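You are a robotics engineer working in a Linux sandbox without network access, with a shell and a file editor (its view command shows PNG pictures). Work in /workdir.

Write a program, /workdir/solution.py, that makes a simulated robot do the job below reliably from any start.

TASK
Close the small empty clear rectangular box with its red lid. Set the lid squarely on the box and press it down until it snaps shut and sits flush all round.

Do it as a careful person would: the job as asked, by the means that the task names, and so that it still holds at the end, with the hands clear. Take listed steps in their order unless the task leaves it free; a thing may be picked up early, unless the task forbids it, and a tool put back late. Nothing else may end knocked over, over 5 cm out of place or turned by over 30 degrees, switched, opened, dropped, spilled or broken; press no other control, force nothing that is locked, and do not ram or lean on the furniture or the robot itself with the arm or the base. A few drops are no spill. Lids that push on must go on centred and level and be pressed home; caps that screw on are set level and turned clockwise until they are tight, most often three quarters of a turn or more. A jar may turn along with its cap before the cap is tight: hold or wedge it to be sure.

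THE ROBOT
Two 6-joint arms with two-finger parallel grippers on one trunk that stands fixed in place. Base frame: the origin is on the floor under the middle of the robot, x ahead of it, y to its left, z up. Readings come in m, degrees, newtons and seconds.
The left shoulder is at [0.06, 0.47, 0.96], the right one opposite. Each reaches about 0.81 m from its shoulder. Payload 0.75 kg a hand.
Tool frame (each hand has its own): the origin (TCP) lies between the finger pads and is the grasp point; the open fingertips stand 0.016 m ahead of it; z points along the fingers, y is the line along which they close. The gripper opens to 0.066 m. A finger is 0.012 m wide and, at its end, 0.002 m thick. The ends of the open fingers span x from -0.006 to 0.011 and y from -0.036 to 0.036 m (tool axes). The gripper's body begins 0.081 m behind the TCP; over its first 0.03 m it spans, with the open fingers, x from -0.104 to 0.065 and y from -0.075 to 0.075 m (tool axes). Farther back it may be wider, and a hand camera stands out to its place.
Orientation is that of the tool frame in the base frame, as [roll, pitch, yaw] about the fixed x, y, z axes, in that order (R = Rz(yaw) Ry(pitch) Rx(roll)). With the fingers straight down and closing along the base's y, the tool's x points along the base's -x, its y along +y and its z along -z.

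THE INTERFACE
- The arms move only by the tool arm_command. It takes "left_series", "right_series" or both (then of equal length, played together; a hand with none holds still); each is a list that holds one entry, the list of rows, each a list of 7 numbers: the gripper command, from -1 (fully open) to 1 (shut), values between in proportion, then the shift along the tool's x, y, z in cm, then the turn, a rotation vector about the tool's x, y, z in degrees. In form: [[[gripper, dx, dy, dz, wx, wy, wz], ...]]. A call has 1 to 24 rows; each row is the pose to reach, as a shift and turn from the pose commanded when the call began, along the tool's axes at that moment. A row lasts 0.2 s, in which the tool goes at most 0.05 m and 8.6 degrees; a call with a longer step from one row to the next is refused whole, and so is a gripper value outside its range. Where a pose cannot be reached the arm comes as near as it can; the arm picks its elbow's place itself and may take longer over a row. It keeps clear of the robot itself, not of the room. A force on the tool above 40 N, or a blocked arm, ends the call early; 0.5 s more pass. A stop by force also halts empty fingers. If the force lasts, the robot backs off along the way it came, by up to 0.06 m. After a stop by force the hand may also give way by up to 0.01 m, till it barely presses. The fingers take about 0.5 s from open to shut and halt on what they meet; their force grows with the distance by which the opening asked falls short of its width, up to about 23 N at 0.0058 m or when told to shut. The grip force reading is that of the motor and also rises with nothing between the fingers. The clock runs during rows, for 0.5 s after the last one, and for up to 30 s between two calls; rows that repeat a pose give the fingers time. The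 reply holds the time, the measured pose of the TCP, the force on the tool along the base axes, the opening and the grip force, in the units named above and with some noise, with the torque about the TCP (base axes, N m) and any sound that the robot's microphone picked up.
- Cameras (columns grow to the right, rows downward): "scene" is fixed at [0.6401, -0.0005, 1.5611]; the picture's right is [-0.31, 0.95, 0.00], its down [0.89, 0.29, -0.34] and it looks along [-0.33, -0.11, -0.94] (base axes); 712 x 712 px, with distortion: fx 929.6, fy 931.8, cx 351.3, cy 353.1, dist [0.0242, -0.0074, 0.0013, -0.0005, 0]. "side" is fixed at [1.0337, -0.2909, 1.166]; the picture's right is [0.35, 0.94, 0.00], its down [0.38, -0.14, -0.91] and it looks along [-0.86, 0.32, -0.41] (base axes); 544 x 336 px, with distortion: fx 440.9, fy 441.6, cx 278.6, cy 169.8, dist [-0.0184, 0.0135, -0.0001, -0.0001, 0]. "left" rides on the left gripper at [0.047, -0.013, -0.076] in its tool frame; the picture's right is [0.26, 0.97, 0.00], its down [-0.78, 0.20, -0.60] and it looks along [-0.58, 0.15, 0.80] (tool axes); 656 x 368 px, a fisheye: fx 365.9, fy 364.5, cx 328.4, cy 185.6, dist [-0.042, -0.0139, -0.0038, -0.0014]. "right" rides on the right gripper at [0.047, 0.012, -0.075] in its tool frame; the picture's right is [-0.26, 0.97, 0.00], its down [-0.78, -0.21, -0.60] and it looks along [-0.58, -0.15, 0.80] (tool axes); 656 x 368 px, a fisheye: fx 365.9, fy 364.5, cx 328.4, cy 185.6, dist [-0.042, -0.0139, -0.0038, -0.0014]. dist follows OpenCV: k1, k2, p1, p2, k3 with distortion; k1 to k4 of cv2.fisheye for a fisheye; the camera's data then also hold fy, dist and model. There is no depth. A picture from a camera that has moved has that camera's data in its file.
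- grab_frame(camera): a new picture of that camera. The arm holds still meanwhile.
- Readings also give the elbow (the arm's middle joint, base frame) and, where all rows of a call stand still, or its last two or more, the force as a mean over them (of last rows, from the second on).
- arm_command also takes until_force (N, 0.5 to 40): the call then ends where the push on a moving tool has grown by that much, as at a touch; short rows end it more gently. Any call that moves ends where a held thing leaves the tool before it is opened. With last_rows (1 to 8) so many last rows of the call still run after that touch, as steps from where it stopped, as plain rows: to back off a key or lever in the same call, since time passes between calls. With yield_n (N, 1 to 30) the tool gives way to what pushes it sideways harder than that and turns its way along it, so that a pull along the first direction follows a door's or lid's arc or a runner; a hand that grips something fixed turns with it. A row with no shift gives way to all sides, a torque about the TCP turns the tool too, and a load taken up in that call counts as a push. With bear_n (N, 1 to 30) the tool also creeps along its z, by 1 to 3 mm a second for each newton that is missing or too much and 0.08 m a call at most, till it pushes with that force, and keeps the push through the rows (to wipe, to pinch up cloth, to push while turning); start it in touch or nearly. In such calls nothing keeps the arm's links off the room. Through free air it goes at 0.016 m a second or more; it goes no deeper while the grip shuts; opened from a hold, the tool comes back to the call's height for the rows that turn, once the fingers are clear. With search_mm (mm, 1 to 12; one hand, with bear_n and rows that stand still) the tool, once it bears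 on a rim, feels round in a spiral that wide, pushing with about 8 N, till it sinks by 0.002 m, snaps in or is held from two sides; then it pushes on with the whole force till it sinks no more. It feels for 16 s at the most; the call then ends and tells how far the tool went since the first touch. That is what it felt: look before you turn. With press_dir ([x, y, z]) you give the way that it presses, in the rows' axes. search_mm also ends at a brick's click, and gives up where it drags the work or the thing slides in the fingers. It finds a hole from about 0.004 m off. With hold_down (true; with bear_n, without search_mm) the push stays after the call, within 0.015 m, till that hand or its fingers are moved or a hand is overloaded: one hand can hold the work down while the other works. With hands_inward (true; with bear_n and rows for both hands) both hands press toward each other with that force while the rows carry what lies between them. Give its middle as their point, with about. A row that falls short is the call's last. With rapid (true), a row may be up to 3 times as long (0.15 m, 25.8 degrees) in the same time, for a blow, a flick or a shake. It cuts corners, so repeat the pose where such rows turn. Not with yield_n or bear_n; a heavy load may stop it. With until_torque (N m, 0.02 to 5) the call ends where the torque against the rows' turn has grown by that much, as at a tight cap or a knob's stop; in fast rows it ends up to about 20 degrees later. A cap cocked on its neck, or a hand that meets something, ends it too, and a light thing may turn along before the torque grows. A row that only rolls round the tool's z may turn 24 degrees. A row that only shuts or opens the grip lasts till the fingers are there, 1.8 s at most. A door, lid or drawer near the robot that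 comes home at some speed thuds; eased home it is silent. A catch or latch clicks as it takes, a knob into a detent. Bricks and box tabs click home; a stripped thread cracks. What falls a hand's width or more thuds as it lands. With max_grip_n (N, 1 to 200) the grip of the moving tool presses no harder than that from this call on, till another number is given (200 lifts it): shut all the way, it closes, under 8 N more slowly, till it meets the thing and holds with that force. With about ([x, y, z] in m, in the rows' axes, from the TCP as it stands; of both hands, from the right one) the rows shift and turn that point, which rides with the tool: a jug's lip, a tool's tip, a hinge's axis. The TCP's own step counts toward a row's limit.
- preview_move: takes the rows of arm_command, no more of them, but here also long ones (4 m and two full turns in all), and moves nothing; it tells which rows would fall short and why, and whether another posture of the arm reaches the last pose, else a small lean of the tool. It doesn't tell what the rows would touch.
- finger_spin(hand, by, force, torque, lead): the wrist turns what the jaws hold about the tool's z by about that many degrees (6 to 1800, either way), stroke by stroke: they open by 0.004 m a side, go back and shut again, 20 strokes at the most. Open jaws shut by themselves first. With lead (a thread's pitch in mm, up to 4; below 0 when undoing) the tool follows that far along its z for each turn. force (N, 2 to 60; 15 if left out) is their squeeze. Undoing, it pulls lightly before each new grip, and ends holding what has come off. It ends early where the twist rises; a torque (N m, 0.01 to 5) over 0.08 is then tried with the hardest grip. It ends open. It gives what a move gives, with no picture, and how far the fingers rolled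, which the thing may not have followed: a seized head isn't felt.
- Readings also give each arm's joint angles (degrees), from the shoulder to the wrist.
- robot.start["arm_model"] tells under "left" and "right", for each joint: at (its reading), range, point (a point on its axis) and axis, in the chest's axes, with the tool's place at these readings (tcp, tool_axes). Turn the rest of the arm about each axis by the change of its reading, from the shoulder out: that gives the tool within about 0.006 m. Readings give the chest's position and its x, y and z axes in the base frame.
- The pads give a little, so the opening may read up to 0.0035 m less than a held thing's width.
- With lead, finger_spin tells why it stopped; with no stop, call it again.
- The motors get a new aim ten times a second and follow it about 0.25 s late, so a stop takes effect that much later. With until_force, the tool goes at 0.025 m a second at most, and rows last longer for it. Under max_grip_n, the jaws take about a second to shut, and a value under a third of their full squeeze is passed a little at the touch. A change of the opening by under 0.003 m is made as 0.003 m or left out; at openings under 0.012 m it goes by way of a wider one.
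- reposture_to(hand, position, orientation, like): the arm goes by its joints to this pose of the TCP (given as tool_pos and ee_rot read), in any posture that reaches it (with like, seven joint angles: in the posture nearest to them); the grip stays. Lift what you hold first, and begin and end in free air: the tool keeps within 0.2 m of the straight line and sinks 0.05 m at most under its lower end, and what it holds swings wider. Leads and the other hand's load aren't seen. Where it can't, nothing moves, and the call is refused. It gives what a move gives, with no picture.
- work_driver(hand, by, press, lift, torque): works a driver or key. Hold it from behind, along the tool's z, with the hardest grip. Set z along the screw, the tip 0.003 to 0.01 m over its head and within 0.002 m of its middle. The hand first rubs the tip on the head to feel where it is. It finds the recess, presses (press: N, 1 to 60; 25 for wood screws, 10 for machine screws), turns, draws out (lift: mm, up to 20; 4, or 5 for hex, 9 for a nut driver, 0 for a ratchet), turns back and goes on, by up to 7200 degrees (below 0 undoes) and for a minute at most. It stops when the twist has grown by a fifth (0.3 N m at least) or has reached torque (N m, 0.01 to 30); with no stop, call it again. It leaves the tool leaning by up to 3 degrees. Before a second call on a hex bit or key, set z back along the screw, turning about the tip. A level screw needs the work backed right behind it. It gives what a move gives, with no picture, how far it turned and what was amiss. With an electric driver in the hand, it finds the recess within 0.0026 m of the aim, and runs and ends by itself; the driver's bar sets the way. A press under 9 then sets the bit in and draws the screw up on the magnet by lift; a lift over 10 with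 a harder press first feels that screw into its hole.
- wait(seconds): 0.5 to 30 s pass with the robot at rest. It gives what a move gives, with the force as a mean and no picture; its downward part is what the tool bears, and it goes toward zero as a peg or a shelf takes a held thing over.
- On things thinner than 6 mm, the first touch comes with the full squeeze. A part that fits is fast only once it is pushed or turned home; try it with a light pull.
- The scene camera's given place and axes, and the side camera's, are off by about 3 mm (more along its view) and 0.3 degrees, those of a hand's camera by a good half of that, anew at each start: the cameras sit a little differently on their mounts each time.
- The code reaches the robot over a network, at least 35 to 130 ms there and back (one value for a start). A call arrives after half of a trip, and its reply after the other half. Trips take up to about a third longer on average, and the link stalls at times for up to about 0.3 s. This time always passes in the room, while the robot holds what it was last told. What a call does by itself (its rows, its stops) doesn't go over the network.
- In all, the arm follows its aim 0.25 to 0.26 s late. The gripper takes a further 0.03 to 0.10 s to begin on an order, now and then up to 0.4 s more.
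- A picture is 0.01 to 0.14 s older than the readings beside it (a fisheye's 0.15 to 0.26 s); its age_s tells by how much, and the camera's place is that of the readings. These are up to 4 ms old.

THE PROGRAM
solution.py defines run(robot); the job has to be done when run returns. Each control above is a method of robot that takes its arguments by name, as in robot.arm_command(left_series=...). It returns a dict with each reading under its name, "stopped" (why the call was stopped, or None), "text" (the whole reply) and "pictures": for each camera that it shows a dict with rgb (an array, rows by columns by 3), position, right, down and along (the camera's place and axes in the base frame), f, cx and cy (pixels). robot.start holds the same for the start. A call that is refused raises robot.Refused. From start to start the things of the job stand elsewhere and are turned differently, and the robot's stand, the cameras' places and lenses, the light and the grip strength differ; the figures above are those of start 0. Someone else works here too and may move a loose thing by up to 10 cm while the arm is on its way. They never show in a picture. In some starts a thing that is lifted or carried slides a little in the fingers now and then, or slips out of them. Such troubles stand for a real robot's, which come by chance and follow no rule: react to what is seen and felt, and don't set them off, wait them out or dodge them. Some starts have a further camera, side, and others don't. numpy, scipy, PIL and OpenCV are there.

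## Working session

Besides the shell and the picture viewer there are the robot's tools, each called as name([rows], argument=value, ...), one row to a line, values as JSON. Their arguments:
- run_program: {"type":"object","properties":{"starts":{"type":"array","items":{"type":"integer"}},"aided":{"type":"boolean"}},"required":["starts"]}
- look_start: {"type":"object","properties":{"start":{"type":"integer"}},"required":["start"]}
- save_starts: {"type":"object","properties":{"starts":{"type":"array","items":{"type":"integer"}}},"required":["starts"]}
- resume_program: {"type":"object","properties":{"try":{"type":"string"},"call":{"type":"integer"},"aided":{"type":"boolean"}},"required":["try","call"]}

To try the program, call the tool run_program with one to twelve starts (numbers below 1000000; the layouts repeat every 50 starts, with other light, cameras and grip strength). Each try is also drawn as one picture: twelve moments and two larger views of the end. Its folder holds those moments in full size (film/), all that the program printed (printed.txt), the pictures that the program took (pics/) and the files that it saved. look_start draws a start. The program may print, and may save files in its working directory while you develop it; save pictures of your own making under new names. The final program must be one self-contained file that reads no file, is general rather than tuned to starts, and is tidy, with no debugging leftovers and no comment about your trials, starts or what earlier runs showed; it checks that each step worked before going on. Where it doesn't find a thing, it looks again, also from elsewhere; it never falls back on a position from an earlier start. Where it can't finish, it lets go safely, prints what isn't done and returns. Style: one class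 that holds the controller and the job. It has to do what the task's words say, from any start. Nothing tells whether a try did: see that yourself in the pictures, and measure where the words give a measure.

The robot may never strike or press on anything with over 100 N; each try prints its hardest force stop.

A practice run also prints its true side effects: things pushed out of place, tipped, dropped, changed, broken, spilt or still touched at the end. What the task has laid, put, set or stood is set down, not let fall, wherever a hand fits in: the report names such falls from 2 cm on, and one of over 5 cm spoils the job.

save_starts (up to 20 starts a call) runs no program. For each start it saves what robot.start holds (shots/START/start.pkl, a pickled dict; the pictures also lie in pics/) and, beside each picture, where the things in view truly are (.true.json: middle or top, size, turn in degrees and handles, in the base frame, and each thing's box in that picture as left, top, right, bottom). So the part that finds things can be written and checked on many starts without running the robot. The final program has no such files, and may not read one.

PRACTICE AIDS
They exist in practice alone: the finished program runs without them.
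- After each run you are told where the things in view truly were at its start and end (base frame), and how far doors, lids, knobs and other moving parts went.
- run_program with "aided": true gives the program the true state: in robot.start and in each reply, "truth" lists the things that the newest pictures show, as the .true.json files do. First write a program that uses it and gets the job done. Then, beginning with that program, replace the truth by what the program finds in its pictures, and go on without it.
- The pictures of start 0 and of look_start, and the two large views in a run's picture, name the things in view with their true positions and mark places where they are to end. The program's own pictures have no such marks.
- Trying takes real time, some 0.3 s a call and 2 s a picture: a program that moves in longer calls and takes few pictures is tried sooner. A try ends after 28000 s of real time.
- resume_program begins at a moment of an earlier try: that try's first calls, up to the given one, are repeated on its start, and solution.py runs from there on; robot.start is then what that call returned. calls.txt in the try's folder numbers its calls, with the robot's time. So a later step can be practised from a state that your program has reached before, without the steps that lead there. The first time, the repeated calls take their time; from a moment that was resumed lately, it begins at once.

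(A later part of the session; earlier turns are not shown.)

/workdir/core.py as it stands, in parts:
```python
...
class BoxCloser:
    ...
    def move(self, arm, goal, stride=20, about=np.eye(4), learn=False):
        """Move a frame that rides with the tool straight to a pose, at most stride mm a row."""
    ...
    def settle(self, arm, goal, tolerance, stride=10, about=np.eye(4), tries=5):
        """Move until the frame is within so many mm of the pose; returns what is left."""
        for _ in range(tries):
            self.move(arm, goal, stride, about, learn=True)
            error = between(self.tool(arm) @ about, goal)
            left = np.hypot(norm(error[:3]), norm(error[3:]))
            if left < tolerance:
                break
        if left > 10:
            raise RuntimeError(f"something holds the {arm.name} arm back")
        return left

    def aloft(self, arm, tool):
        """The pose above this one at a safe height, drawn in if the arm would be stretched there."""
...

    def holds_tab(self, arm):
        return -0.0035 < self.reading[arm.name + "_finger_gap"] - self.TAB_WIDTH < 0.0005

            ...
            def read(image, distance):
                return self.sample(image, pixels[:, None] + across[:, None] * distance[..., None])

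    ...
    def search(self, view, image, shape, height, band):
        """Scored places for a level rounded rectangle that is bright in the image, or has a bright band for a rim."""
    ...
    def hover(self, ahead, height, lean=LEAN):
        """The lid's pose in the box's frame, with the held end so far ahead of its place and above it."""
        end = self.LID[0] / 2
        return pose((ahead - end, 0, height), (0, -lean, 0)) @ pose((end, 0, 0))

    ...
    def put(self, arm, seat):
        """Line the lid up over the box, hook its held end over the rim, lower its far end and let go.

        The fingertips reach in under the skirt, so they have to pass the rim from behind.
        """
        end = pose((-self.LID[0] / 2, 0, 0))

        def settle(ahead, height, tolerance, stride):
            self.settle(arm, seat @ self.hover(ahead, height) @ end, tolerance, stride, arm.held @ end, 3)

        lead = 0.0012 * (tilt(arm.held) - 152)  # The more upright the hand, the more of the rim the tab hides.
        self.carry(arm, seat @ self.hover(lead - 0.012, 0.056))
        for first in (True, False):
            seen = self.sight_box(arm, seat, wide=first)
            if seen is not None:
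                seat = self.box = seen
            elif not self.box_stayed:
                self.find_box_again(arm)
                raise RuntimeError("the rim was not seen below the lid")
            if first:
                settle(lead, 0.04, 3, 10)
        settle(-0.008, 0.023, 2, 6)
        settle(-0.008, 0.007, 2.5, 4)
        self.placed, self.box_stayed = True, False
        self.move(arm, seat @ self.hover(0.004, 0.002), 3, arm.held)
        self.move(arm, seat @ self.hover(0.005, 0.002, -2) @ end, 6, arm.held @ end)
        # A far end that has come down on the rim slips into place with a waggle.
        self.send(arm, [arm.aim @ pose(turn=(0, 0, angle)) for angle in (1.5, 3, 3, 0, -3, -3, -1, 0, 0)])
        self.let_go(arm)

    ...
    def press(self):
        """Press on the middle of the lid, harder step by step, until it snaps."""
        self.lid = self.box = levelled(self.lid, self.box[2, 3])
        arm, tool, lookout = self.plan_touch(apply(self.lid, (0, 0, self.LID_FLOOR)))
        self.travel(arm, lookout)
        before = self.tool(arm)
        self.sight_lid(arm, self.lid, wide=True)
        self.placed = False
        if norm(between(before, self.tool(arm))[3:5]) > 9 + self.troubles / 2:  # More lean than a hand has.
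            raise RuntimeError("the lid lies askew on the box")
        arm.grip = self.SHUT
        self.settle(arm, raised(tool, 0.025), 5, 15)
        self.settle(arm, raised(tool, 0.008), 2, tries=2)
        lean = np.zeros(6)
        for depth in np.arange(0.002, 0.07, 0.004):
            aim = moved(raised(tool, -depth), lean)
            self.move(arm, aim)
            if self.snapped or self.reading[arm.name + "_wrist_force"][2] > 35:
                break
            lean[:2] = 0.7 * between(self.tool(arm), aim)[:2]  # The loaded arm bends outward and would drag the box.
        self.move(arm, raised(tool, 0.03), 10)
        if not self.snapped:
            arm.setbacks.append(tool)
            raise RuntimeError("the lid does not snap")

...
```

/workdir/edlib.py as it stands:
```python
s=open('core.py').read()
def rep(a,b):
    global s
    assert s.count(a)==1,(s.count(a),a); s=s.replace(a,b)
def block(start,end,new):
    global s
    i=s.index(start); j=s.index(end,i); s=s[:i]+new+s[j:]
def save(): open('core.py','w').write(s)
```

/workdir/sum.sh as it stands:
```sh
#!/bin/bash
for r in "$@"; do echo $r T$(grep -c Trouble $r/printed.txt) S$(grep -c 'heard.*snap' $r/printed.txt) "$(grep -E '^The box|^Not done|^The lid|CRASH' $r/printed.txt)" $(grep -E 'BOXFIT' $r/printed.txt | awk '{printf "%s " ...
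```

```bash
cd /workdir && cat > st2.py <<'EOF'
import re,glob,sys,numpy as np
def nums(s): return [float(x) for x in re.findall(r'-?\d+\.?\d*(?:e-?\d+)?',s)]
def tr(x):
    b=re.search(r'box \[([^]]*)\] (\S+) t(\d+)',x); l=re.search(r'lid \[([^]]*)\] (\S+) t(\d+)',x)
    return (np.array(nums(b[1])),float(b[2]),np.array(nums(l[1])),float(l[2]),int(l[3])) if b and l else None
rows=[]
for r in sorted(glob.glob('runs/02[5-9]_*')+glob.glob('runs/03*')):
    try: L=open(r+'/printed.txt').read().split('\n')
    except: continue
    for i,l in enumerate(L):
        if l.startswith('== put'):
            yaw=nums(l.split('rpy')[1])[2]; hand=l.split()[6]
            j=next((k for k in range(i+1,len(L)) if L[k].startswith(('== let_go','Trouble','== find_box','== lay'))),None)
            if j is None or not L[j].startswith('== let_go'): continue
            held=[x for x in L[i:j] if 'held:' in x]
            if not held: continue
            h=nums(held[-1]); near=[x for x in L[i:j] if 'BOXFIT' in x][-1]
            t0=tr([x for x in L[i:j] if 'share' in x and 'lid' in x][-1])
            c,s=np.cos(np.radians(yaw)),np.sin(np.radians(yaw)); R=np.array([[c,s],[-s,c]])
            out=''
            for x in (L[j-2],L[j-1],L[j+1]):
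                t=tr(x)
                if not t or not t0: out+=' | --'; continue
                d=R@(t[2]-t[0])[:2]*1000; p=R@(t[0]-t0[0])[:2]*1000
                out+=f' | rel {d[0]:4.0f} {d[1]:3.0f} z{1000*t[2][2]-781:3.0f} t{t[4]:2d} y{(t[3]-t[1]+90)%180-90:2.0f} push {p[0]:3.0f} {p[1]:3.0f}'
            rows.append((-h[4],f'{r[5:]:13s} {hand[0]} p{-h[4]:4.0f} tip {h[0]:5.1f} {h[2]:5.1f}{out}'))
for _,x in sorted(rows): print(x)
EOF
python3 st2.py
```

```text
026_start128  l p  10 tip -82.7  -7.1 | rel    1  -1 z  1 t 2 y-1 push   5  -5 | rel    1  -1 z  1 t 2 y 1 push   8  -4 | rel   -1   1 z  0 t 0 y 1 push   8  -5
031_start275  r p  10 tip -82.2  -6.7 | rel   -2   0 z 17 t 9 y 0 push   3   0 | rel    1   1 z  2 t 3 y 0 push   5   3 | rel    0   0 z  0 t 0 y 0 push   5   2
025_start17   l p  10 tip -81.9  -7.7 | rel    0   0 z  0 t 1 y-1 push   7  -4 | rel    1   0 z  0 t 1 y 1 push   7  -5 | rel    1  -1 z  0 t 0 y 0 push   7  -4
027_start157  r p  10 tip -81.5  -6.0 | rel   -2   1 z 16 t 9 y 1 push   3   2 | rel    1  -1 z  1 t 2 y-1 push   5   2 | rel    0   0 z  0 t 0 y 0 push   6   4
026_start117  l p  10 tip -81.5  -8.6 | rel    1  -1 z  1 t 2 y-1 push   7  -4 | rel    1  -1 z  1 t 2 y 1 push   7  -4 | rel    0   0 z  0 t 0 y 0 push   7  -4
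031_start257  r p  11 tip -81.3  -6.6 | rel   -1   1 z 13 t 9 y 0 push   4   0 | rel    1   0 z  1 t 1 y 0 push   7  -0 | rel    0   0 z  0 t 0 y 0 push   9   2
031_start267  l p  12 tip -80.4  -7.3 | rel   -2   0 z 13 t 9 y 1 push   8   1 | rel    0  -1 z  2 t 3 y 0 push  11  -0 | rel    0   0 z  0 t 0 y 0 push  11   3
031_start256  l p  13 tip -83.1 -10.5 | rel   -1   1 z 15 t 7 y 0 push   4   2 | rel    1  -1 z  3 t 3 y 0 push   6   0 | rel    0   0 z  0 t 0 y-1 push   6  -0
031_start264  l p  13 tip -83.2  -8.0 | rel   -2   0 z 16 t10 y 0 push   2  -0 | rel    1   0 z  1 t 2 y-1 push   4  -1 | rel    0   0 z  0 t 0 y 0 push   5   0
027_start156  l p  14 tip -80.5  -7.7 | rel   -1  -0 z 16 t 9 y 0 push   1   0 | rel    0   0 z  2 t 2 y 0 push   5  -0 | rel    0   0 z  0 t 0 y 0 push   6   0
032_start309  l p  14 tip -82.1  -4.9 | rel   -1   1 z 14 t 7 y-1 push   4  -1 | rel    1   0 z  3 t 4 y 0 push   5  -2 | rel   -1  -0 z  0 t 0 y 0 push   7  -2
028_start202  r p  14 tip -81.3  -5.0 | rel   -1  -0 z 14 t 9 y-1 push   2  -1 | rel    1   1 z  1 t 1 y 0 push   5  -2 | rel    1  -1 z  0 t 0 y 0 push   6  -1
026_start105  r p  14 tip -81.8  -6.2 | rel    0   0 z  1 t 1 y 0 push   8  -5 | rel    0   0 z  1 t 1 y 0 push   8   0 | rel    0   0 z  0 t 0 y 0 push   8   0
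026_start115  l p  14 tip -81.3  -9.3 | rel    1   0 z  1 t 1 y 0 push   8  -3 | rel   -0   1 z  1 t 1 y 1 push   8  -0 | rel    0   0 z  0 t 0 y 1 push   8  -0
027_start165  l p  14 tip -81.7  -6.1 | rel   -1   0 z 11 t 6 y 0 push   6   1 | rel    0   0 z  1 t 1 y 0 push   7  -1 | rel    0   0 z  0 t 0 y-1 push   8  -0
027_start169  l p  14 tip -82.1  -8.2 | rel   -3  -1 z 16 t11 y 0 push   4   0 | rel    0   0 z  1 t 2 y 0 push   7   0 | rel    0   0 z  0 t 0 y 0 push   7   2
032_start319  l p  15 tip -79.9  -8.1 | rel   -3   1 z 17 t11 y 1 push   4   1 | rel    1   0 z  1 t 1 y 1 push   5   1 | rel    0   0 z  0 t 0 y-1 push   7   3
032_start309  r p  15 tip -81.7  -9.1 | rel   -5   1 z 17 t10 y-1 push   5   1 | rel   -2  -1 z 12 t 5 y-2 push   7   1 | rel   -2   2 z  6 t 7 y 0 push   9  -1
032_start302  r p  17 tip -80.8  -7.1 | rel   -2  -1 z 14 t 9 y 0 push   5  -2 | rel    1   0 z  1 t 2 y 1 push   7  -1 | rel    0   0 z  0 t 0 y-1 push   8   0
028_start173  r p  17 tip -82.1  -6.6 | rel   -1  -0 z 12 t 9 y 0 push   0   0 | rel    0   0 z  0 t 0 y 0 push   4   1 | rel    0   0 z  0 t 0 y 0 push   4   1
028_start213  r p  17 tip -82.6  -6.4 | rel   -1  -0 z 12 t 8 y 0 push   3   0 | rel    0   0 z  1 t 1 y 0 push   5   4 | rel    0   0 z  0 t 0 y 0 push   6   5
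032_start321  r p  18 tip -81.5  -4.5 | rel   -4   3 z 16 t10 y 0 push   1   0 | rel    1  -1 z  2 t 2 y 0 push   3   3 | rel    1  -1 z  0 t 0 y 0 push   3   4
032_start313  r p  18 tip -81.3  -6.4 | rel   -2   1 z 15 t 9 y 1 push   3   2 | rel    0   0 z  1 t 1 y 0 push   5   5 | rel    0   0 z  0 t 0 y-1 push   5   5
032_start311  r p  18 tip -82.9  -5.7 | rel   -3   1 z 17 t10 y 0 push   2   1 | rel    0   0 z  2 t 2 y 0 push   3   1 | rel    0   0 z  0 t 0 y-1 push   4   3
032_start318  l p  18 tip -80.8  -6.8 | rel   -1   0 z 16 t10 y 0 push   4   1 | rel    1   0 z  1 t 2 y 0 push   8  -2 | rel    0   0 z  0 t 0 y-1 push   9  -1
027_start174  r p  18 tip -81.1  -5.6 | rel   -2  -0 z 14 t 9 y 0 push   3   2 | rel    1   1 z  1 t 1 y 0 push   5   2 | rel    0   0 z  0 t 0 y 0 push   6   4
028_start216  r p  18 tip -81.3  -5.7 | rel   -3   1 z 13 t10 y 1 push   1   1 | rel    0   0 z  0 t 1 y 0 push   4   1 | rel    0   0 z  0 t 0 y-1 push   4   3
028_start212  r p  18 tip -81.2  -6.4 | rel   -3  -0 z 18 t11 y 0 push   5  -0 | rel    0   0 z  6 t 3 y-1 push   6  -1 | rel    0   0 z  0 t 0 y 0 push   6  -0
031_start265  l p  18 tip -79.7  -8.4 | rel   -3  -1 z 19 t10 y-1 push   6  -3 | rel   -0   1 z  8 t 0 y 1 push  11  -3 | rel   -1   5 z  5 t 9 y 1 push  12  -3
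032_start305  r p  18 tip -80.7  -5.9 | rel   -2  -0 z 18 t10 y 1 push   0   0 | rel   -1   1 z  1 t 2 y 0 push   4  -0 | rel    0   0 z  0 t 0 y-1 push   4   1
026_start108  l p  18 tip -80.6  -7.4 | rel    0   0 z  7 t 2 y-1 push   7  -7 | rel    0   0 z  6 t 2 y 0 push   7  -5 | rel    1  -1 z  0 t 0 y 0 push   7  -5
026_start118  l p  18 tip -79.3  -8.4 | rel    1  -0 z  1 t 1 y 0 push   6  -5 | rel    0   0 z  0 t 1 y 0 push   9  -5 | rel    0   0 z  0 t 0 y 0 push   9  -5
028_start211  r p  18 tip -81.2  -5.8 | rel   -2   0 z 14 t 9 y 1 push   4   2 | rel    1  -0 z  1 t 2 y 0 push   6  -0 | rel    0   0 z  0 t 0 y 0 push   7   3
031_start258  l p  18 tip -80.4  -9.6 | rel   -2  -0 z 18 t11 y 0 push   5   1 | rel   -1  -1 z  7 t 2 y 0 push   6  -1 | rel    0   0 z  0 t 0 y-1 push   5  -0
032_start304  r p  18 tip -80.4  -5.5 | rel   -2   0 z 13 t 9 y-1 push   2  -3 | rel    1   0 z  1 t 1 y 0 push   3   1 | rel    0   0 z  0 t 0 y-1 push   4   3
027_start164  l p  18 tip -80.3  -1.1 | rel   -1  -0 z 13 t 8 y 0 push   1   0 | rel    1   0 z  1 t 2 y-1 push   3  -3 | rel    0   0 z  0 t 0 y 0 push   4  -1
029_start255  l p  18 tip -81.1  -9.0 | rel  -48   7 z 10 t19 y 1 push  11  -5 | rel  -46   9 z  8 t13 y 4 push  24  -6 | rel  -46  11 z  4 t11 y 4 push  27  -4
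026_start115  l p  18 tip -81.1  -7.4 | rel   -0  -4 z 13 t 2 y-3 push  12   2 | rel   -1  -3 z 10 t 2 y-1 push  12   3 | rel   -0  -1 z  5 t 5 y-1 push  12   2
027_start159  r p  18 tip -79.7  -6.6 | rel   -2   0 z 14 t 9 y 0 push   3   1 | rel    1  -1 z  1 t 2 y 0 push   5  -0 | rel    0   0 z  0 t 0 y-1 push   7   3
027_start172  l p  18 tip -79.5  -8.6 | rel   -2   0 z 14 t11 y 1 push   5   2 | rel   -1  -0 z  5 t 3 y 0 push   8   2 | rel    0   0 z  0 t 0 y 0 push   8   3
027_start173  r p  18 tip -80.8  -6.4 | rel   -2   1 z 15 t10 y 0 push   3   0 | rel    0   0 z  1 t 1 y 0 push   6   1 | rel    0   0 z  0 t 0 y 0 push   6   1
028_start209  r p  18 tip -80.9  -6.7 | rel   -3   1 z 14 t 9 y 0 push   3   1 | rel    1   0 z  1 t 1 y 0 push   4   1 | rel    1   0 z  0 t 0 y 0 push   4   3
030_start269  l p  18 tip -82.2 -10.6 | rel   -2  -0 z 15 t11 y 1 push   3   0 | rel    0  -1 z  0 t 1 y 0 push   4   1 | rel    0   0 z  0 t 0 y 0 push   6   4
026_start110  r p  18 tip -80.5  -5.3 | rel   -0  -1 z  3 t 1 y-1 push   7  -1 | rel    0   0 z  0 t 1 y 0 push   7  -1 | rel    0   0 z  0 t 0 y 1 push   6  -1
031_start212  r p  18 tip -80.4  -5.7 | rel   -3  -0 z 16 t11 y 0 push   1   1 | rel    1  -0 z  0 t 1 y-1 push   2   2 | rel    0   0 z  0 t 0 y 0 push   5   3
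029_start262  r p  19 tip -80.4  -6.4 | rel   -0  -1 z  9 t 5 y 0 push   5   2 | rel    1  -0 z  1 t 1 y 0 push   7   2 | rel    0   0 z  0 t 0 y-1 push   8   3
031_start251  r p  19 tip -80.9  -6.2 | rel   -2   0 z 14 t10 y 1 push   4   1 | rel    0   0 z  0 t 1 y 0 push   6   0 | rel    0   0 z  0 t 0 y 0 push   7   1
031_start260  r p  19 tip -82.1  -5.4 | rel   -2   0 z 15 t10 y-1 push   2  -0 | rel    1  -0 z  0 t 1 y 0 push   4   1 | rel    0   0 z  0 t 0 y-1 push   6   4
032_start265  l p  19 tip -78.4  -7.3 | rel   -2  -0 z 18 t10 y-1 push   5  -3 | rel   -0   1 z  1 t 1 y 0 push   8   1 | rel    0   0 z  0 t 0 y-1 push   9   4
030_start263  r p  19 tip -80.4  -6.2 | rel   -2  -1 z 16 t 9 y 0 push   4   0 | rel    1   1 z  1 t 2 y 0 push   6   1 | rel    1  -1 z  0 t 0 y 0 push   8   3
026_start120  l p  19 tip -80.8  -8.0 | rel    0  -1 z  4 t 3 y-1 push   6  -1 | rel   -1   1 z  3 t 3 y 1 push   7   0 | rel    0   0 z  0 t 0 y 0 push   7   0
028_start172  l p  19 tip -79.7  -5.4 | rel   -2  -1 z 14 t10 y 0 push   3   2 | rel    1   0 z  0 t 1 y 0 push   5   0 | rel    0  -1 z  0 t 0 y 0 push   6   4
030_start255  l p  20 tip -79.9  -9.9 | rel   -2   1 z 13 t 9 y 1 push   6   2 | rel   -1  -0 z  6 t 3 y 0 push   8  -3 | rel    0  -1 z  0 t 0 y 0 push   7  -2
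026_start101  r p  20 tip -81.6  -5.8 | rel    0   0 z  0 t 1 y-1 push   6  -2 | rel    1   1 z  0 t 0 y 0 push   6   0 | rel    1   0 z  0 t 0 y 0 push   6   0
028_start204  r p  20 tip -81.4  -5.8 | rel   -2   0 z 15 t 9 y 0 push   4  -1 | rel    1   0 z  1 t 2 y 0 push   5   2 | rel    0   0 z  0 t 0 y-1 push   7   3
028_start229  r p  21 tip -80.6  -6.7 | rel    0   0 z  8 t 4 y 0 push   4   3 | rel    0   0 z  1 t 1 y-1 push   6   1 | rel    1  -0 z  0 t 0 y 0 push   5   3
031_start250  l p  21 tip -81.4  -7.9 | rel   -1  -0 z  9 t 6 y 0 push   2  -0 | rel    1  -0 z  1 t 2 y 0 push   5   1 | rel    0   0 z  0 t 0 y 0 push   5  -1
029_start255  l p  22 tip -80.6  -6.2 | rel  -52  -6 z 16 t26 y 0 push  13  -7 | rel  -47   1 z 11 t19 y 2 push  25  -9 | rel  -52  -0 z  1 t 7 y 1 push  28  -6
030_start250  l p  22 tip -80.3  -3.6 | rel   -3  -1 z 17 t10 y 0 push   3  -1 | rel    1  -0 z  1 t 2 y 0 push   5  -1 | rel    0   0 z  0 t 0 y 0 push   7  -2
026_start127  r p  22 tip -80.2  -5.3 | rel    0   0 z  0 t 1 y 0 push   6  -2 | rel    0   0 z  0 t 0 y 0 push   8   0 | rel    0   0 z  0 t 0 y 1 push   8   0
028_start200  l p  22 tip -80.7 -10.1 | rel   -4   1 z 20 t12 y 1 push   2   1 | rel    0   0 z  4 t 1 y-1 push   4  -1 | rel    0   0 z  0 t 0 y 0 push   4  -2
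031_start265  l p  22 tip -82.0  -8.3 | rel   -6  -2 z 18 t12 y 1 push   3  -1 | rel    0   0 z  7 t 4 y 0 push   3   5 | rel    0  -1 z  0 t 0 y 0 push   4   9
031_start253  l p  22 tip -82.0  -7.0 | rel   -3  -1 z 16 t10 y-1 push   1  -1 | rel    0  -1 z  1 t 2 y 0 push   6   1 | rel    0   0 z  0 t 0 y 0 push   7   3
029_start255  l p  22 tip -78.8 -12.9 | rel  -40   5 z 13 t16 y-2 push   4   1 | rel  -34  -0 z  9 t 9 y-4 push   9   1 | rel  -37   2 z  5 t10 y-1 push  13   3
027_start176  r p  23 tip -80.5  -6.5 | rel   -3   0 z 17 t11 y 0 push   2  -0 | rel    1  -0 z  2 t 1 y-1 push   5  -1 | rel    0   0 z  0 t 0 y 0 push   7  -1
029_start250  l p  24 tip -80.3  -5.3 | rel   -3  -1 z 18 t11 y 1 push   1  -0 | rel    0   0 z  0 t 1 y 0 push   4  -2 | rel    0   0 z  0 t 0 y 0 push   4  -2
026_start122  l p  24 tip -80.7  -5.2 | rel   -3  -2 z  9 t 7 y-2 push   7   1 | rel   -2   0 z  8 t 7 y 0 push   7   1 | rel   -1  -0 z  4 t 4 y 0 push   7   1
032_start320  l p  24 tip -80.1  -7.8 | rel   -2   1 z 18 t12 y 0 push   3  -1 | rel   -0   1 z  0 t 0 y 0 push   5  -1 | rel    0  -1 z  0 t 0 y 0 push   7   1
027_start153  l p  25 tip -80.5  -7.8 | rel   -1  -0 z 14 t 8 y 0 push   8  -1 | rel   -1  -0 z  7 t 2 y 0 push   9  -2 | rel    0   0 z  0 t 0 y 0 push   8   1
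027_start177  r p  26 tip -79.8  -5.1 | rel   -2   1 z 14 t 9 y 0 push   2  -0 | rel    0   0 z  2 t 2 y 0 push   6   1 | rel   -1   1 z  0 t 0 y 0 push   7   1
029_start269  l p  26 tip -77.6  -7.5 | rel   -4   0 z 18 t11 y 0 push   8   1 | rel   -2  -0 z  9 t 6 y 0 push   8  -0 | rel   -2  -0 z  4 t 4 y 0 push   8   2
029_start255  l p  26 tip -79.2  -6.7 | rel  -54  -4 z 15 t28 y 0 push  13  -8 | rel  -48  -1 z 13 t20 y 1 push  20  -8 | rel  -52   2 z  4 t10 y 3 push  24  -9
027_start165  l p  28 tip -78.9  -6.4 | rel   10  -5 z 39 t13 y 1 push   0   0 | rel   13  -3 z 18 t 0 y 1 push   0   0 | rel   16  -1 z  7 t 8 y 2 push   0   0
032_start316  r p  29 tip -80.3  -8.2 | rel   -4  -0 z 19 t12 y 1 push   7  -2 | rel   -1   2 z 12 t 5 y 2 push   9  -0 | rel    0   0 z  0 t 0 y 0 push  11   3
028_start212  l p  30 tip -77.4 -12.3 | rel  -23   2 z 32 t31 y 0 push   8   3 | rel  -21   0 z 20 t20 y-1 push  17   5 | --
028_start221  r p  31 tip -79.6  -5.5 | rel   -2   0 z 13 t 8 y 0 push   3  -1 | rel    0   0 z  1 t 1 y-1 push   5  -2 | rel    0   0 z  0 t 0 y-1 push   5  -3
```

```bash
cd /workdir && cat > e_b.py <<'EOF'
from edlib import *
rep('''        self.move(arm, seat @ self.hover(0.004, 0.002), 3, arm.held)
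        self.move(arm, seat @ self.hover(0.005, 0.002, -2) @ end, 6, arm.held @ end)
''','''        for ahead, lean in ((0.003, self.LEAN), (0.007, 5), (0.009, -2)):  # Pushing on keeps the hook against the rim.
            self.move(arm, seat @ self.hover(ahead, 0.002, lean) @ end, 4, arm.held @ end)
''')
rep('''            if left < tolerance:
                break
        if left > 10:
''','''            if left < tolerance:
                break
            if left > 10 and self.bearing(arm) > 20:
                arm.knocks.append(goal @ inv(about))
                break
        if left > 10:
''')
rep('''    def holds_tab(self, arm):
''','''    def bearing(self, arm):
        return self.reading[arm.name + "_wrist_force"][2]

    def holds_tab(self, arm):
''')
rep('''self.reading[arm.name + "_wrist_force"][2] > 35''','''self.bearing(arm) > 35''')
save()
EOF
python3 e_b.py && python3 -c "import core" && sed -i 's/for x in (L\[j-2\],L\[j-1\],L\[j+1\])/for x in (L[j-3],L[j-2],L[j-1],L[j+1])/; s/glob.glob(.runs\/02\[5-9\]_\*.)+glob.glob(.runs\/03\*.)/sys.argv[1:]/' st2.py && grep -n "sys.argv\|L\[j-3" st2.py; grep -l hand_over runs/02[6-9]*/printed.txt runs/03*/printed.txt | sed -e 's/.*start//' -e 's/\/.*//' | awk '{print $1%50}' | sort -n | uniq -c | tr '\n' ' '
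```

```text
7:for r in sorted(sys.argv[1:]):
21:            for x in (L[j-3],L[j-2],L[j-1],L[j+1]):
      4 0       2 3       2 5       2 6       2 8       2 14       4 15       2 17       2 18       4 19       2 20       3 22       1 28 
```

run_program(starts=[350,353,356,358,359,364,365,366,367,369,372,378], aided=true)

```text
start 350: the program ran to its end; ended at 140 s after 88 calls; force stops 0; side effects: none; picture: runs/033_start350/film.png
truly, at the start (base frame, m): sample box middle [0.519, -0.037, 0.75], turned -63.0 degrees; lid middle [0.601, -0.177, 0.738], turned -135.0 degrees
truly, at the end (base frame, m): sample box middle [0.529, -0.042, 0.75], turned -62.0 degrees; storage box middle [0.564, 0.416, 0.788], turned -129.0 degrees
truly, parts that move: kitchen scale tare button slides from 0 (shut) to 2 (open) mm: -0 at the start, -0 to -0 on the way, -0 at the end

start 353: the program ran to its end; ended at 141 s after 86 calls; force stops 0; side effects: none; picture: runs/033_start353/film.png
truly, at the start (base frame, m): sample box middle [0.397, 0.04, 0.75], turned -22.0 degrees; storage box middle [0.493, 0.416, 0.788], turned -129.0 degrees; lid middle [0.53, -0.177, 0.738], turned -135.0 degrees; kitchen scale middle [0.75, 0.021, 0.729], turned -45.0 degrees
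truly, at the end (base frame, m): sample box middle [0.412, 0.037, 0.75], turned -21.0 degrees; storage box middle [0.493, 0.416, 0.788], turned -129.0 degrees
truly, parts that move: kitchen scale tare button slides from 0 (shut) to 2 (open) mm: -0 at the start, -0 to -0 on the way, -0 at the end

start 356: the program ran to its end; ended at 144 s after 86 calls; force stops 0; side effects: none; picture: runs/033_start356/film.png
truly, at the start (base frame, m): sample box middle [0.438, 0.038, 0.75], turned 132.0 degrees; lid middle [0.53, -0.177, 0.738], turned -135.0 degrees; storage box middle [0.493, 0.416, 0.788], turned -129.0 degrees; kitchen scale tare button middle [0.728, -0.078, 0.739], slid to -0.0 (shut 0.0, open 0.002)
truly, at the end (base frame, m): sample box middle [0.449, 0.03, 0.75], turned 134.0 degrees; storage box middle [0.493, 0.416, 0.788], turned -129.0 degrees; plastic dish middle [0.399, 0.724, 0.739], turned -135.0 degrees
truly, parts that move: kitchen scale tare button slides from 0 (shut) to 2 (open) mm: -0 at the start, -0 to -0 on the way, -0 at the end

start 358: the program ran to its end; ended at 236 s after 137 calls; force stops 0; side effects: none; picture: runs/033_start358/film.png
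truly, at the start (base frame, m): sample box middle [0.395, 0.025, 0.75], turned -36.0 degrees; lid middle [0.53, -0.177, 0.738], turned -135.0 degrees; kitchen scale tare button middle [0.728, -0.078, 0.739], slid to -0.0 (shut 0.0, open 0.002); storage box middle [0.494, 0.416, 0.788], turned -129.0 degrees
truly, at the end (base frame, m): sample box middle [0.419, 0.012, 0.75], turned -31.0 degrees; storage box middle [0.494, 0.416, 0.788], turned -129.0 degrees
truly, parts that move: kitchen scale tare button slides from 0 (shut) to 2 (open) mm: -0 at the start, -0 to -0 on the way, -0 at the end

start 359: the program ran to its end; ended at 100 s after 60 calls; force stops 0; side effects: none; picture: runs/033_start359/film.png
truly, at the start (base frame, m): sample box middle [0.367, 0.142, 0.75], turned 69.0 degrees; storage box middle [0.458, 0.451, 0.788], turned -129.0 degrees; lid middle [0.495, -0.141, 0.738], turned -135.0 degrees
truly, at the end (base frame, m): sample box middle [0.372, 0.148, 0.75], turned 69.0 degrees; storage box middle [0.458, 0.451, 0.788], turned -129.0 degrees; lid middle [0.372, 0.148, 0.779], turned -111.0 degrees; plastic dish middle [0.364, 0.759, 0.739], turned -135.0 degrees; cord lock without plunger middle [0.363, 0.776, 0.73], turned -95.0 degrees
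truly, parts that move: burred cord lock plunger slides from 0 (shut) to 3 (open) mm: -0 at the start, -0 to -0 on the way, -0 at the end; black cord lock plunger slides from 0 (shut) to 3 (open) mm: -0 at the start, -0 to -0 on the way, -0 at the end; kitchen scale tare button slides from 0 (shut) to 2 (open) mm: -0 at the start, -0 to -0 on the way, -0 at the end

start 364: the program ran to its end; ended at 196 s after 102 calls; force stops 0; side effects: sample box was pushed out of place; picture: runs/033_start364/film.png
truly, at the start (base frame, m): sample box middle [0.336, 0.082, 0.75], turned -13.0 degrees; lid middle [0.35, -0.1, 0.738], turned 180.0 degrees; kitchen scale tare button middle [0.559, -0.17, 0.739], slid to -0.0 (shut 0.0, open 0.002); sanding block middle [0.6, -0.265, 0.735], turned -178.0 degrees; rubber stamp middle [0.575, -0.345, 0.759], turned 180.0 degrees
truly, at the end (base frame, m): sample box middle [0.403, 0.015, 0.75], turned -16.0 degrees; rubber stamp middle [0.575, -0.345, 0.759], turned 180.0 degrees; ink pad middle [0.605, -0.445, 0.728], turned -90.0 degrees; sanding block middle [0.6, -0.265, 0.735], turned -178.0 degrees
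truly, parts that move: kitchen scale tare button slides from 0 (shut) to 2 (open) mm: -0 at the start, -0 to -0 on the way, -0 at the end

start 365: the program ran to its end; ended at 162 s after 99 calls; force stops 0; side effects: none; picture: runs/033_start365/film.png
truly, at the start (base frame, m): sample box middle [0.419, 0.07, 0.75], turned 152.0 degrees; lid middle [0.53, -0.177, 0.738], turned -135.0 degrees; storage box middle [0.493, 0.416, 0.788], turned -129.0 degrees
truly, at the end (base frame, m): sample box middle [0.456, 0.003, 0.75], turned 153.0 degrees; storage box middle [0.493, 0.416, 0.788], turned -129.0 degrees
truly, parts that move: kitchen scale tare button slides from 0 (shut) to 2 (open) mm: -0 at the start, -0 to -0 on the way, -0 at the end

start 366: the program ran to its end; ended at 97 s after 59 calls; force stops 0; side effects: none; picture: runs/033_start366/film.png
truly, at the start (base frame, m): sample box middle [0.485, -0.038, 0.75], turned 59.0 degrees; lid middle [0.53, -0.177, 0.738], turned -135.0 degrees; storage box middle [0.493, 0.416, 0.788], turned -129.0 degrees
truly, at the end (base frame, m): sample box middle [0.49, -0.025, 0.75], turned 59.0 degrees; storage box middle [0.493, 0.416, 0.788], turned -129.0 degrees; cord lock middle [0.449, 0.697, 0.73], turned -53.0 degrees; plastic dish middle [0.399, 0.724, 0.739], turned -135.0 degrees; burred cord lock middle [0.423, 0.72, 0.73], turned -87.0 degrees; cord lock without plunger middle [0.398, 0.741, 0.73], turned -95.0 degrees; cord lock middle [0.36, 0.75, 0.73], turned -125.0 degrees; cord lock middle [0.456, 0.728, 0.73], turned 5.0 degrees; cord lock middle [0.383, 0.755, 0.73], turned 15.0 degrees; cord lock middle [0.453, 0.745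, 0.73], turned -145.0 degrees; cord lock middle [0.422, 0.756, 0.73], turned -165.0 degrees; burred cord lock middle [0.444, 0.76, 0.73], turned -105.0 degrees; cord lock middle [0.397, 0.781, 0.73], turned 65.0 degrees
truly, parts that move: kitchen scale tare button slides from 0 (shut) to 2 (open) mm: -0 at the start, -0 to -0 on the way, -0 at the end

start 367: the program ran to its end; ended at 107 s after 62 calls; force stops 0; side effects: none; picture: runs/033_start367/film.png
truly, at the start (base frame, m): sample box middle [0.37, 0.093, 0.75], turned 126.0 degrees; lid middle [0.53, -0.177, 0.738], turned -135.0 degrees; storage box middle [0.493, 0.416, 0.788], turned -129.0 degrees
truly, at the end (base frame, m): sample box middle [0.368, 0.097, 0.75], turned 126.0 degrees; storage box middle [0.493, 0.416, 0.788], turned -129.0 degrees; lid middle [0.368, 0.097, 0.779], turned -54.0 degrees
truly, parts that move: kitchen scale tare button slides from 0 (shut) to 2 (open) mm: -0 at the start, -0 to -0 on the way, -0 at the end

start 369: the program ran to its end; ended at 144 s after 88 calls; force stops 0; side effects: none; picture: runs/033_start369/film.png
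truly, at the start (base frame, m): sample box middle [0.465, 0.116, 0.75], turned 150.0 degrees; lid middle [0.566, -0.141, 0.738], turned -135.0 degrees; storage box middle [0.529, 0.451, 0.788], turned -129.0 degrees
truly, at the end (base frame, m): sample box middle [0.477, 0.107, 0.75], turned 151.0 degrees; storage box middle [0.529, 0.451, 0.788], turned -129.0 degrees; lid middle [0.477, 0.107, 0.779], turned -29.0 degrees
truly, parts that move: black cord lock plunger slides from 0 (shut) to 3 (open) mm: -0 at the start, -0 to -0 on the way, -0 at the end; kitchen scale tare button slides from 0 (shut) to 2 (open) mm: -0 at the start, -0 to -0 on the way, -0 at the end

start 372: the program ran to its end; ended at 159 s after 98 calls; force stops 0; side effects: none; picture: runs/033_start372/film.png
truly, at the start (base frame, m): sample box middle [0.415, 0.105, 0.75], turned 164.0 degrees; lid middle [0.53, -0.106, 0.738], turned -135.0 degrees; kitchen scale tare button middle [0.728, -0.008, 0.739], slid to -0.0 (shut 0.0, open 0.002)
truly, at the end (base frame, m): sample box middle [0.475, 0.015, 0.75], turned 166.0 degrees; storage box middle [0.494, 0.486, 0.788], turned -129.0 degrees
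truly, parts that move: kitchen scale tare button slides from 0 (shut) to 2 (open) mm: -0 at the start, -0 to -0 on the way, -0 at the end

start 378: the program ran to its end; ended at 184 s after 110 calls; force stops 0; side effects: none; picture: runs/033_start378/film.png
truly, at the start (base frame, m): sample box middle [0.418, 0.185, 0.75], turned -42.0 degrees; lid middle [0.53, -0.106, 0.738], turned -135.0 degrees; storage box middle [0.493, 0.487, 0.788], turned -129.0 degrees
truly, at the end (base frame, m): sample box middle [0.426, 0.176, 0.75], turned -41.0 degrees; storage box middle [0.493, 0.487, 0.788], turned -129.0 degrees; lid middle [0.426, 0.176, 0.779], turned -41.0 degrees
truly, parts that move: kitchen scale tare button slides from 0 (shut) to 2 (open) mm: -0 at the start, -0 to -0 on the way, -0 at the end
```

```bash
cd /workdir && ./sum.sh runs/033_*; python3 st2.py runs/033_*; for r in 358 364 365 372 378; do echo "--- $r"; grep -E '^==|Trouble|!!|plan' runs/033_start$r/printed.txt | cut -c1-160; done
```

```text
runs/033_start350 T0 S1 The box is shut. 0.92 0.90 lid [0.529, -0.042, 0.779] -62.0 t0
runs/033_start353 T0 S1 The box is shut. 1.00 0.87 lid [0.412, 0.037, 0.779] -21.0 t0
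runs/033_start356 T0 S1 The box is shut. 0.95 0.95 lid [0.449, 0.03, 0.779] -46.0 t0
runs/033_start358 T2 S1 The box is shut. 0.90 0.89 0.65 0.94 0.73 lid [0.419, 0.012, 0.779] -30.0 t0
runs/033_start359 T0 S1 The box is shut. 0.98 0.88 lid [0.372, 0.148, 0.779] -111.0 t0
runs/033_start364 T1 S1 The box is shut. 0.96 0.95 lid [0.403, 0.015, 0.779] 164.0 t0
runs/033_start365 T1 S1 The box is shut. 0.27 0.93 0.95 lid [0.456, 0.003, 0.779] -27.0 t0
runs/033_start366 T0 S1 The box is shut. 0.95 0.90 lid [0.49, -0.025, 0.779] -121.0 t0
runs/033_start367 T0 S1 The box is shut. 0.91 0.89 lid [0.368, 0.097, 0.779] -54.0 t0
runs/033_start369 T0 S1 The box is shut. 0.98 0.92 lid [0.477, 0.107, 0.779] -29.0 t0
runs/033_start372 T1 S1 The box is shut. 0.21 0.92 0.86 lid [0.475, 0.015, 0.779] -15.0 t0
runs/033_start378 T1 S1 The box is shut. 0.90 0.88 lid [0.426, 0.176, 0.779] -41.0 t0
033_start356  l p  14 tip -81.5  -5.9 | rel   -3  -0 z 15 t10 y 1 push   3   0 | rel   -1  -0 z  8 t 6 y 0 push   6   0 | rel    1  -1 z  1 t 2 y 1 push   9   1 | rel    0   0 z  0 t 0 y-1 push  10   3
033_start369  l p  14 tip -82.2  -9.1 | rel   -1   0 z 16 t 9 y 0 push   3   1 | rel   -0  -1 z  8 t 4 y-1 push   7  -1 | rel    1  -0 z  2 t 2 y 0 push  10  -3 | rel   -1  -0 z  0 t 0 y 0 push  12  -1
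033_start378  l p  14 tip -82.2  -9.4 | rel   -3   0 z 18 t11 y 1 push   1  -0 | rel   -1   0 z 10 t 6 y-1 push   6  -1 | rel    1  -1 z  0 t 1 y 0 push   8  -2 | rel    0   0 z  0 t 0 y 0 push   9  -1
033_start366  r p  18 tip -82.0  -5.4 | rel   -1   0 z 16 t10 y 0 push   0   0 | rel    0   0 z  8 t 5 y 1 push   5   2 | rel    1  -0 z  1 t 1 y 0 push   7   2 | rel    0   0 z  0 t 0 y 0 push   8   4
033_start365  l p  18 tip -81.0  -9.4 | rel   -3  -1 z 17 t10 y-1 push   2  -1 | rel    0   0 z 10 t 6 y 0 push   7   0 | rel    0   0 z  1 t 1 y 0 push  11   0 | rel    0  -1 z  0 t 0 y 0 push  12   4
033_start359  r p  18 tip -80.7  -6.9 | rel   -3   1 z 14 t10 y 0 push   0   0 | rel   -1  -0 z  5 t 5 y 0 push   3   1 | rel    0  -1 z  0 t 1 y 0 push   8  -1 | rel    0   0 z  0 t 0 y 0 push   9   0
033_start358  l p  19 tip -80.3  -8.3 | rel   -2  -3 z 14 t 5 y-7 push   8   4 | rel   -2  -4 z 13 t 4 y-7 push  11   3 | rel   -2  -8 z 13 t 4 y-7 push  13   3 | rel   -4  -8 z  9 t11 y-8 push  13   2
033_start350  l p  22 tip -79.9  -6.9 | rel   -2   1 z 14 t 9 y 0 push   0   0 | rel    0   0 z  7 t 4 y 0 push   4   1 | rel    2  -1 z  2 t 3 y 0 push   7   3 | rel    0   0 z  0 t 0 y-1 push   9   3
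033_start353  l p  22 tip -80.7  -9.8 | rel   -2  -1 z 16 t10 y-1 push   0   0 | rel   -1  -0 z  9 t 5 y 1 push   5   0 | rel    0   0 z  1 t 2 y 0 push   9   1 | rel    0   0 z  0 t 0 y 0 push  11   4
033_start364  l p  22 tip -78.3  -5.6 | rel   -2   0 z 16 t10 y 0 push   2  -0 | rel   -1  -0 z 11 t 6 y 0 push   7   1 | rel    1   0 z  1 t 1 y 0 push  10   1 | rel    0   0 z  0 t 0 y-1 push  13   3
033_start367  r p  22 tip -80.4  -5.8 | rel   -3  -0 z 18 t10 y-1 push   1  -1 | rel   -1  -1 z  9 t 5 y 0 push   5   0 | rel    0   0 z  2 t 2 y 0 push   7  -1 | rel    1  -1 z  0 t 0 y 0 push   8   1
033_start372  l p  26 tip -80.4 -12.9 | rel   -2   0 z 15 t11 y 0 push   3  -0 | rel    0   0 z  9 t 6 y 1 push   8   1 | rel    1   0 z  0 t 0 y 0 push  11   1 | rel    0   0 z  0 t 0 y-1 push  13   3
033_start358  l p  26 tip -80.1  -6.7 | rel   -2  -0 z 16 t 9 y 1 push   4   3 | rel    0   0 z  8 t 4 y-1 push   7   0 | rel    1  -0 z  2 t 3 y 0 push   9  -4 | rel    0   0 z  0 t 0 y-1 push  10  -2
--- 358
== survey call 0 t 0.0
== pick call 3 t 6.2
  plan 4.6 right [ 0.5363 -0.1783  0.7351] rpy [ 0.   0.  45.1] 18 4.6 s
== take call 3 t 6.2 right [ 0.5363 -0.1783  0.7351] rpy [ 0.   0.  45.1] 18 0.0 0.003
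== deliver call 17 t 32.5 right
== hand_over call 18 t 32.5 right [0.45   0.     0.8378] rpy [  0. -10. 100.] left 18
== carry call 18 t 32.5 right [0.45   0.     0.8378] rpy [  0. -10. 100.]
== take call 28 t 48.6 left [ 0.4506 -0.0013  0.838 ] rpy [ -0.    9.7 -80.2] 18 0.001 0.0015
== let_go call 41 t 68.4 right
== deliver call 45 t 79.2 left
== put call 46 t 79.2 left [0.3982 0.0242 0.7678] rpy [  0.   0. -36.]
== carry call 46 t 79.2 left [0.3967 0.0253 0.8386] rpy [  0. -10. -36.]
== let_go call 62 t 107.3 left
== survey call 64 t 111.0
== pick call 67 t 116.9
  plan 13.6 left [0.4028 0.0123 0.7909] rpy [ -8.   -8.4 -38.8] 14 0.3 s
== take call 67 t 116.9 left [0.4028 0.0123 0.7909] rpy [ -8.   -8.4 -38.8] 14 0.001 0.002
Trouble: the lid is not where it was
== recover call 70 t 123.8
== survey call 72 t 129.4
== pick call 73 t 129.4
  plan 11.3 left [0.4039 0.0133 0.7887] rpy [  5.8  -6.9 -38.7] 26 1.3 s
== take call 73 t 129.4 left [0.4039 0.0133 0.7887] rpy [  5.8  -6.9 -38.7] 26 0.001 0.002
== deliver call 88 t 154.6 left
== put call 89 t 154.6 left [0.3989 0.0251 0.7678] rpy [  0.    0.  -37.1]
== carry call 89 t 154.6 left [0.3905 0.0314 0.8386] rpy [ -0.  -10.  -37.1]
== find_box_again call 96 t 160.5 left
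Trouble: the rim was not seen below the lid
== recover call 100 t 171.1
== deliver call 100 t 171.1 left
== put call 101 t 171.1 left [0.4122 0.0163 0.7678] rpy [  0.    0.  -30.4]
== carry call 101 t 171.1 left [0.4029 0.0217 0.8386] rpy [  0.  -10.  -30.4]
== let_go call 116 t 195.3 left
== survey call 118 t 199.2
== press call 121 t 205.3
   !! 133 heard: snap
== survey call 134 t 229.5
--- 364
== survey call 0 t 0.0
== pick call 3 t 6.7
  plan inf 3.4 s
== pull_box call 3 t 6.7
Trouble: something holds the left arm back
== recover call 8 t 21.5
== survey call 10 t 27.4
== pick call 11 t 27.4
  plan inf 1.6 s
== pull_box call 11 t 27.4
== survey call 21 t 57.2
== pick call 22 t 57.2
  plan 10.0 right [ 0.3453 -0.106   0.7311] rpy [  0.   0. 180.] 10 1.6 s
== take call 22 t 57.2 right [ 0.3453 -0.106   0.7311] rpy [  0.   0. 180.] 10 0.0 0.003
== deliver call 40 t 90.4 right
== hand_over call 41 t 90.4 right [ 0.3624 -0.0549  0.8404] rpy [  0.   0. 140.] left 22
== carry call 41 t 90.4 right [ 0.3624 -0.0549  0.8404] rpy [  0.   0. 140.]
== take call 48 t 101.8 left [ 0.3627 -0.0545  0.84  ] rpy [ -0.    0.1 -40. ] 22 0.001 0.0015
== let_go call 63 t 123.4 right
== deliver call 67 t 134.8 left
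== put call 68 t 134.8 left [0.3857 0.0084 0.7704] rpy [  0.   0. -18.]
== carry call 68 t 134.8 left [0.3797 0.0104 0.8412] rpy [  0. -10. -18.]
== let_go call 83 t 158.9 left
== survey call 85 t 162.8
== press call 88 t 168.9
   !! 98 heard: snap
== survey call 99 t 189.5
--- 365
== survey call 0 t 0.0
== pick call 3 t 6.2
  plan 4.9 right [ 0.5239 -0.1799  0.7237] rpy [ 0.   0.  44.8] 18 4.9 s
== take call 3 t 6.2 right [ 0.5239 -0.1799  0.7237] rpy [ 0.   0.  44.8] 18 0.0 0.003
== deliver call 19 t 33.6 right
== hand_over call 20 t 33.6 right [0.45   0.     0.8397] rpy [  0.   0. 100.] left 18
== carry call 20 t 33.6 right [0.45   0.     0.8397] rpy [  0.   0. 100.]
== take call 29 t 47.3 left [ 0.4502 -0.0004  0.8373] rpy [  0.3  -0.6 -80. ] 18 0.001 0.0015
== let_go call 44 t 68.6 right
== deliver call 48 t 78.5 left
== put call 49 t 78.5 left [0.4142 0.0692 0.7697] rpy [  0.    0.  -27.6]
== carry call 49 t 78.5 left [0.4133 0.0697 0.8404] rpy [  0.  -10.  -27.6]
== find_box_again call 58 t 88.7 left
Trouble: the rim was not seen below the lid
== recover call 62 t 98.9
== deliver call 62 t 98.9 left
== put call 63 t 98.9 left [0.4363 0.0074 0.7697] rpy [  0.    0.  -28.1]
== carry call 63 t 98.9 left [0.435  0.0081 0.8404] rpy [  0.  -10.  -28.1]
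== let_go call 79 t 124.1 left
== survey call 81 t 128.7
== press call 84 t 134.5
   !! 95 heard: snap
== survey call 96 t 156.0
--- 372
== survey call 0 t 0.0
== pick call 3 t 6.5
  plan 4.2 right [ 0.5326 -0.1069  0.738 ] rpy [ 0.   0.  45.1] 22 4.9 s
== take call 3 t 6.5 right [ 0.5326 -0.1069  0.738 ] rpy [ 0.   0.  45.1] 22 0.0 0.003
== deliver call 19 t 33.3 right
== hand_over call 20 t 33.3 right [ 0.4824 -0.0103  0.8445] rpy [  0.   0. 100.] left 18
== carry call 20 t 33.3 right [ 0.4824 -0.0103  0.8445] rpy [  0.   0. 100.]
== take call 28 t 45.1 left [ 0.484  -0.0112  0.8424] rpy [ -0.   -0.3 -80.4] 18 0.001 0.0015
== let_go call 46 t 70.1 right
== deliver call 50 t 80.1 left
== put call 51 t 80.1 left [0.4166 0.1049 0.7745] rpy [  0.    0.  -15.1]
== carry call 51 t 80.1 left [0.4152 0.1053 0.8453] rpy [  0.  -10.  -15.1]
== find_box_again call 60 t 90.9 left
Trouble: the rim was not seen below the lid
== recover call 64 t 100.8
== deliver call 64 t 100.8 left
== put call 65 t 100.8 left [0.4622 0.0168 0.7745] rpy [  0.    0.  -14.4]
== carry call 65 t 100.8 left [0.4546 0.0187 0.8453] rpy [  0.  -10.  -14.4]
== let_go call 81 t 125.5 left
== survey call 83 t 130.0
== press call 86 t 135.9
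   !! 94 heard: snap
== survey call 95 t 152.7
--- 378
== survey call 0 t 0.0
== pick call 4 t 7.8
  plan 9.6 right [ 0.5326 -0.1062  0.7277] rpy [ 0.   0.  44.8] 18 5.3 s
== take call 4 t 7.8 right [ 0.5326 -0.1062  0.7277] rpy [ 0.   0.  44.8] 18 0.0 0.003
== deliver call 19 t 35.8 right
== hand_over call 20 t 35.8 right [0.45   0.     0.8397] rpy [  0. -10. 100.] left 10
== carry call 20 t 35.8 right [0.45   0.     0.8397] rpy [  0. -10. 100.]
   !! 21 stopped in row 7 (right hand): the held thing left the tool; the commanded pose is now the measured one
Trouble: the right arm was stopped: stopped in row 7 (right hand): the held thing left the tool; the commanded pose is now the measured one
== recover call 21 t 39.3
== let_go call 21 t 39.3 right
== survey call 25 t 48.1
== pick call 26 t 48.1
  plan 9.5 right [ 0.5332 -0.1004  0.7277] rpy [ 0.   0.  46.8] 22 4.7 s
== take call 26 t 48.1 right [ 0.5332 -0.1004  0.7277] rpy [ 0.   0.  46.8] 22 0.0 0.003
== deliver call 42 t 77.3 right
== hand_over call 43 t 77.3 right [0.4857 0.029  0.8397] rpy [  0. -10. 100.] left 10
== carry call 43 t 77.3 right [0.4857 0.029  0.8397] rpy [  0. -10. 100.]
== take call 51 t 89.9 left [0.4858 0.0282 0.8381] rpy [  0.   10.  -79.8] 10 0.001 0.0015
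== let_go call 69 t 114.7 right
== deliver call 73 t 124.9 left
== put call 74 t 124.9 left [0.4207 0.1852 0.7697] rpy [  0.   0. -42.]
== carry call 74 t 124.9 left [0.4271 0.1795 0.8405] rpy [ -0. -10. -42.]
== let_go call 93 t 154.8 left
== survey call 95 t 158.6
== press call 98 t 163.4
   !! 106 heard: snap
== survey call 107 t 179.0
```

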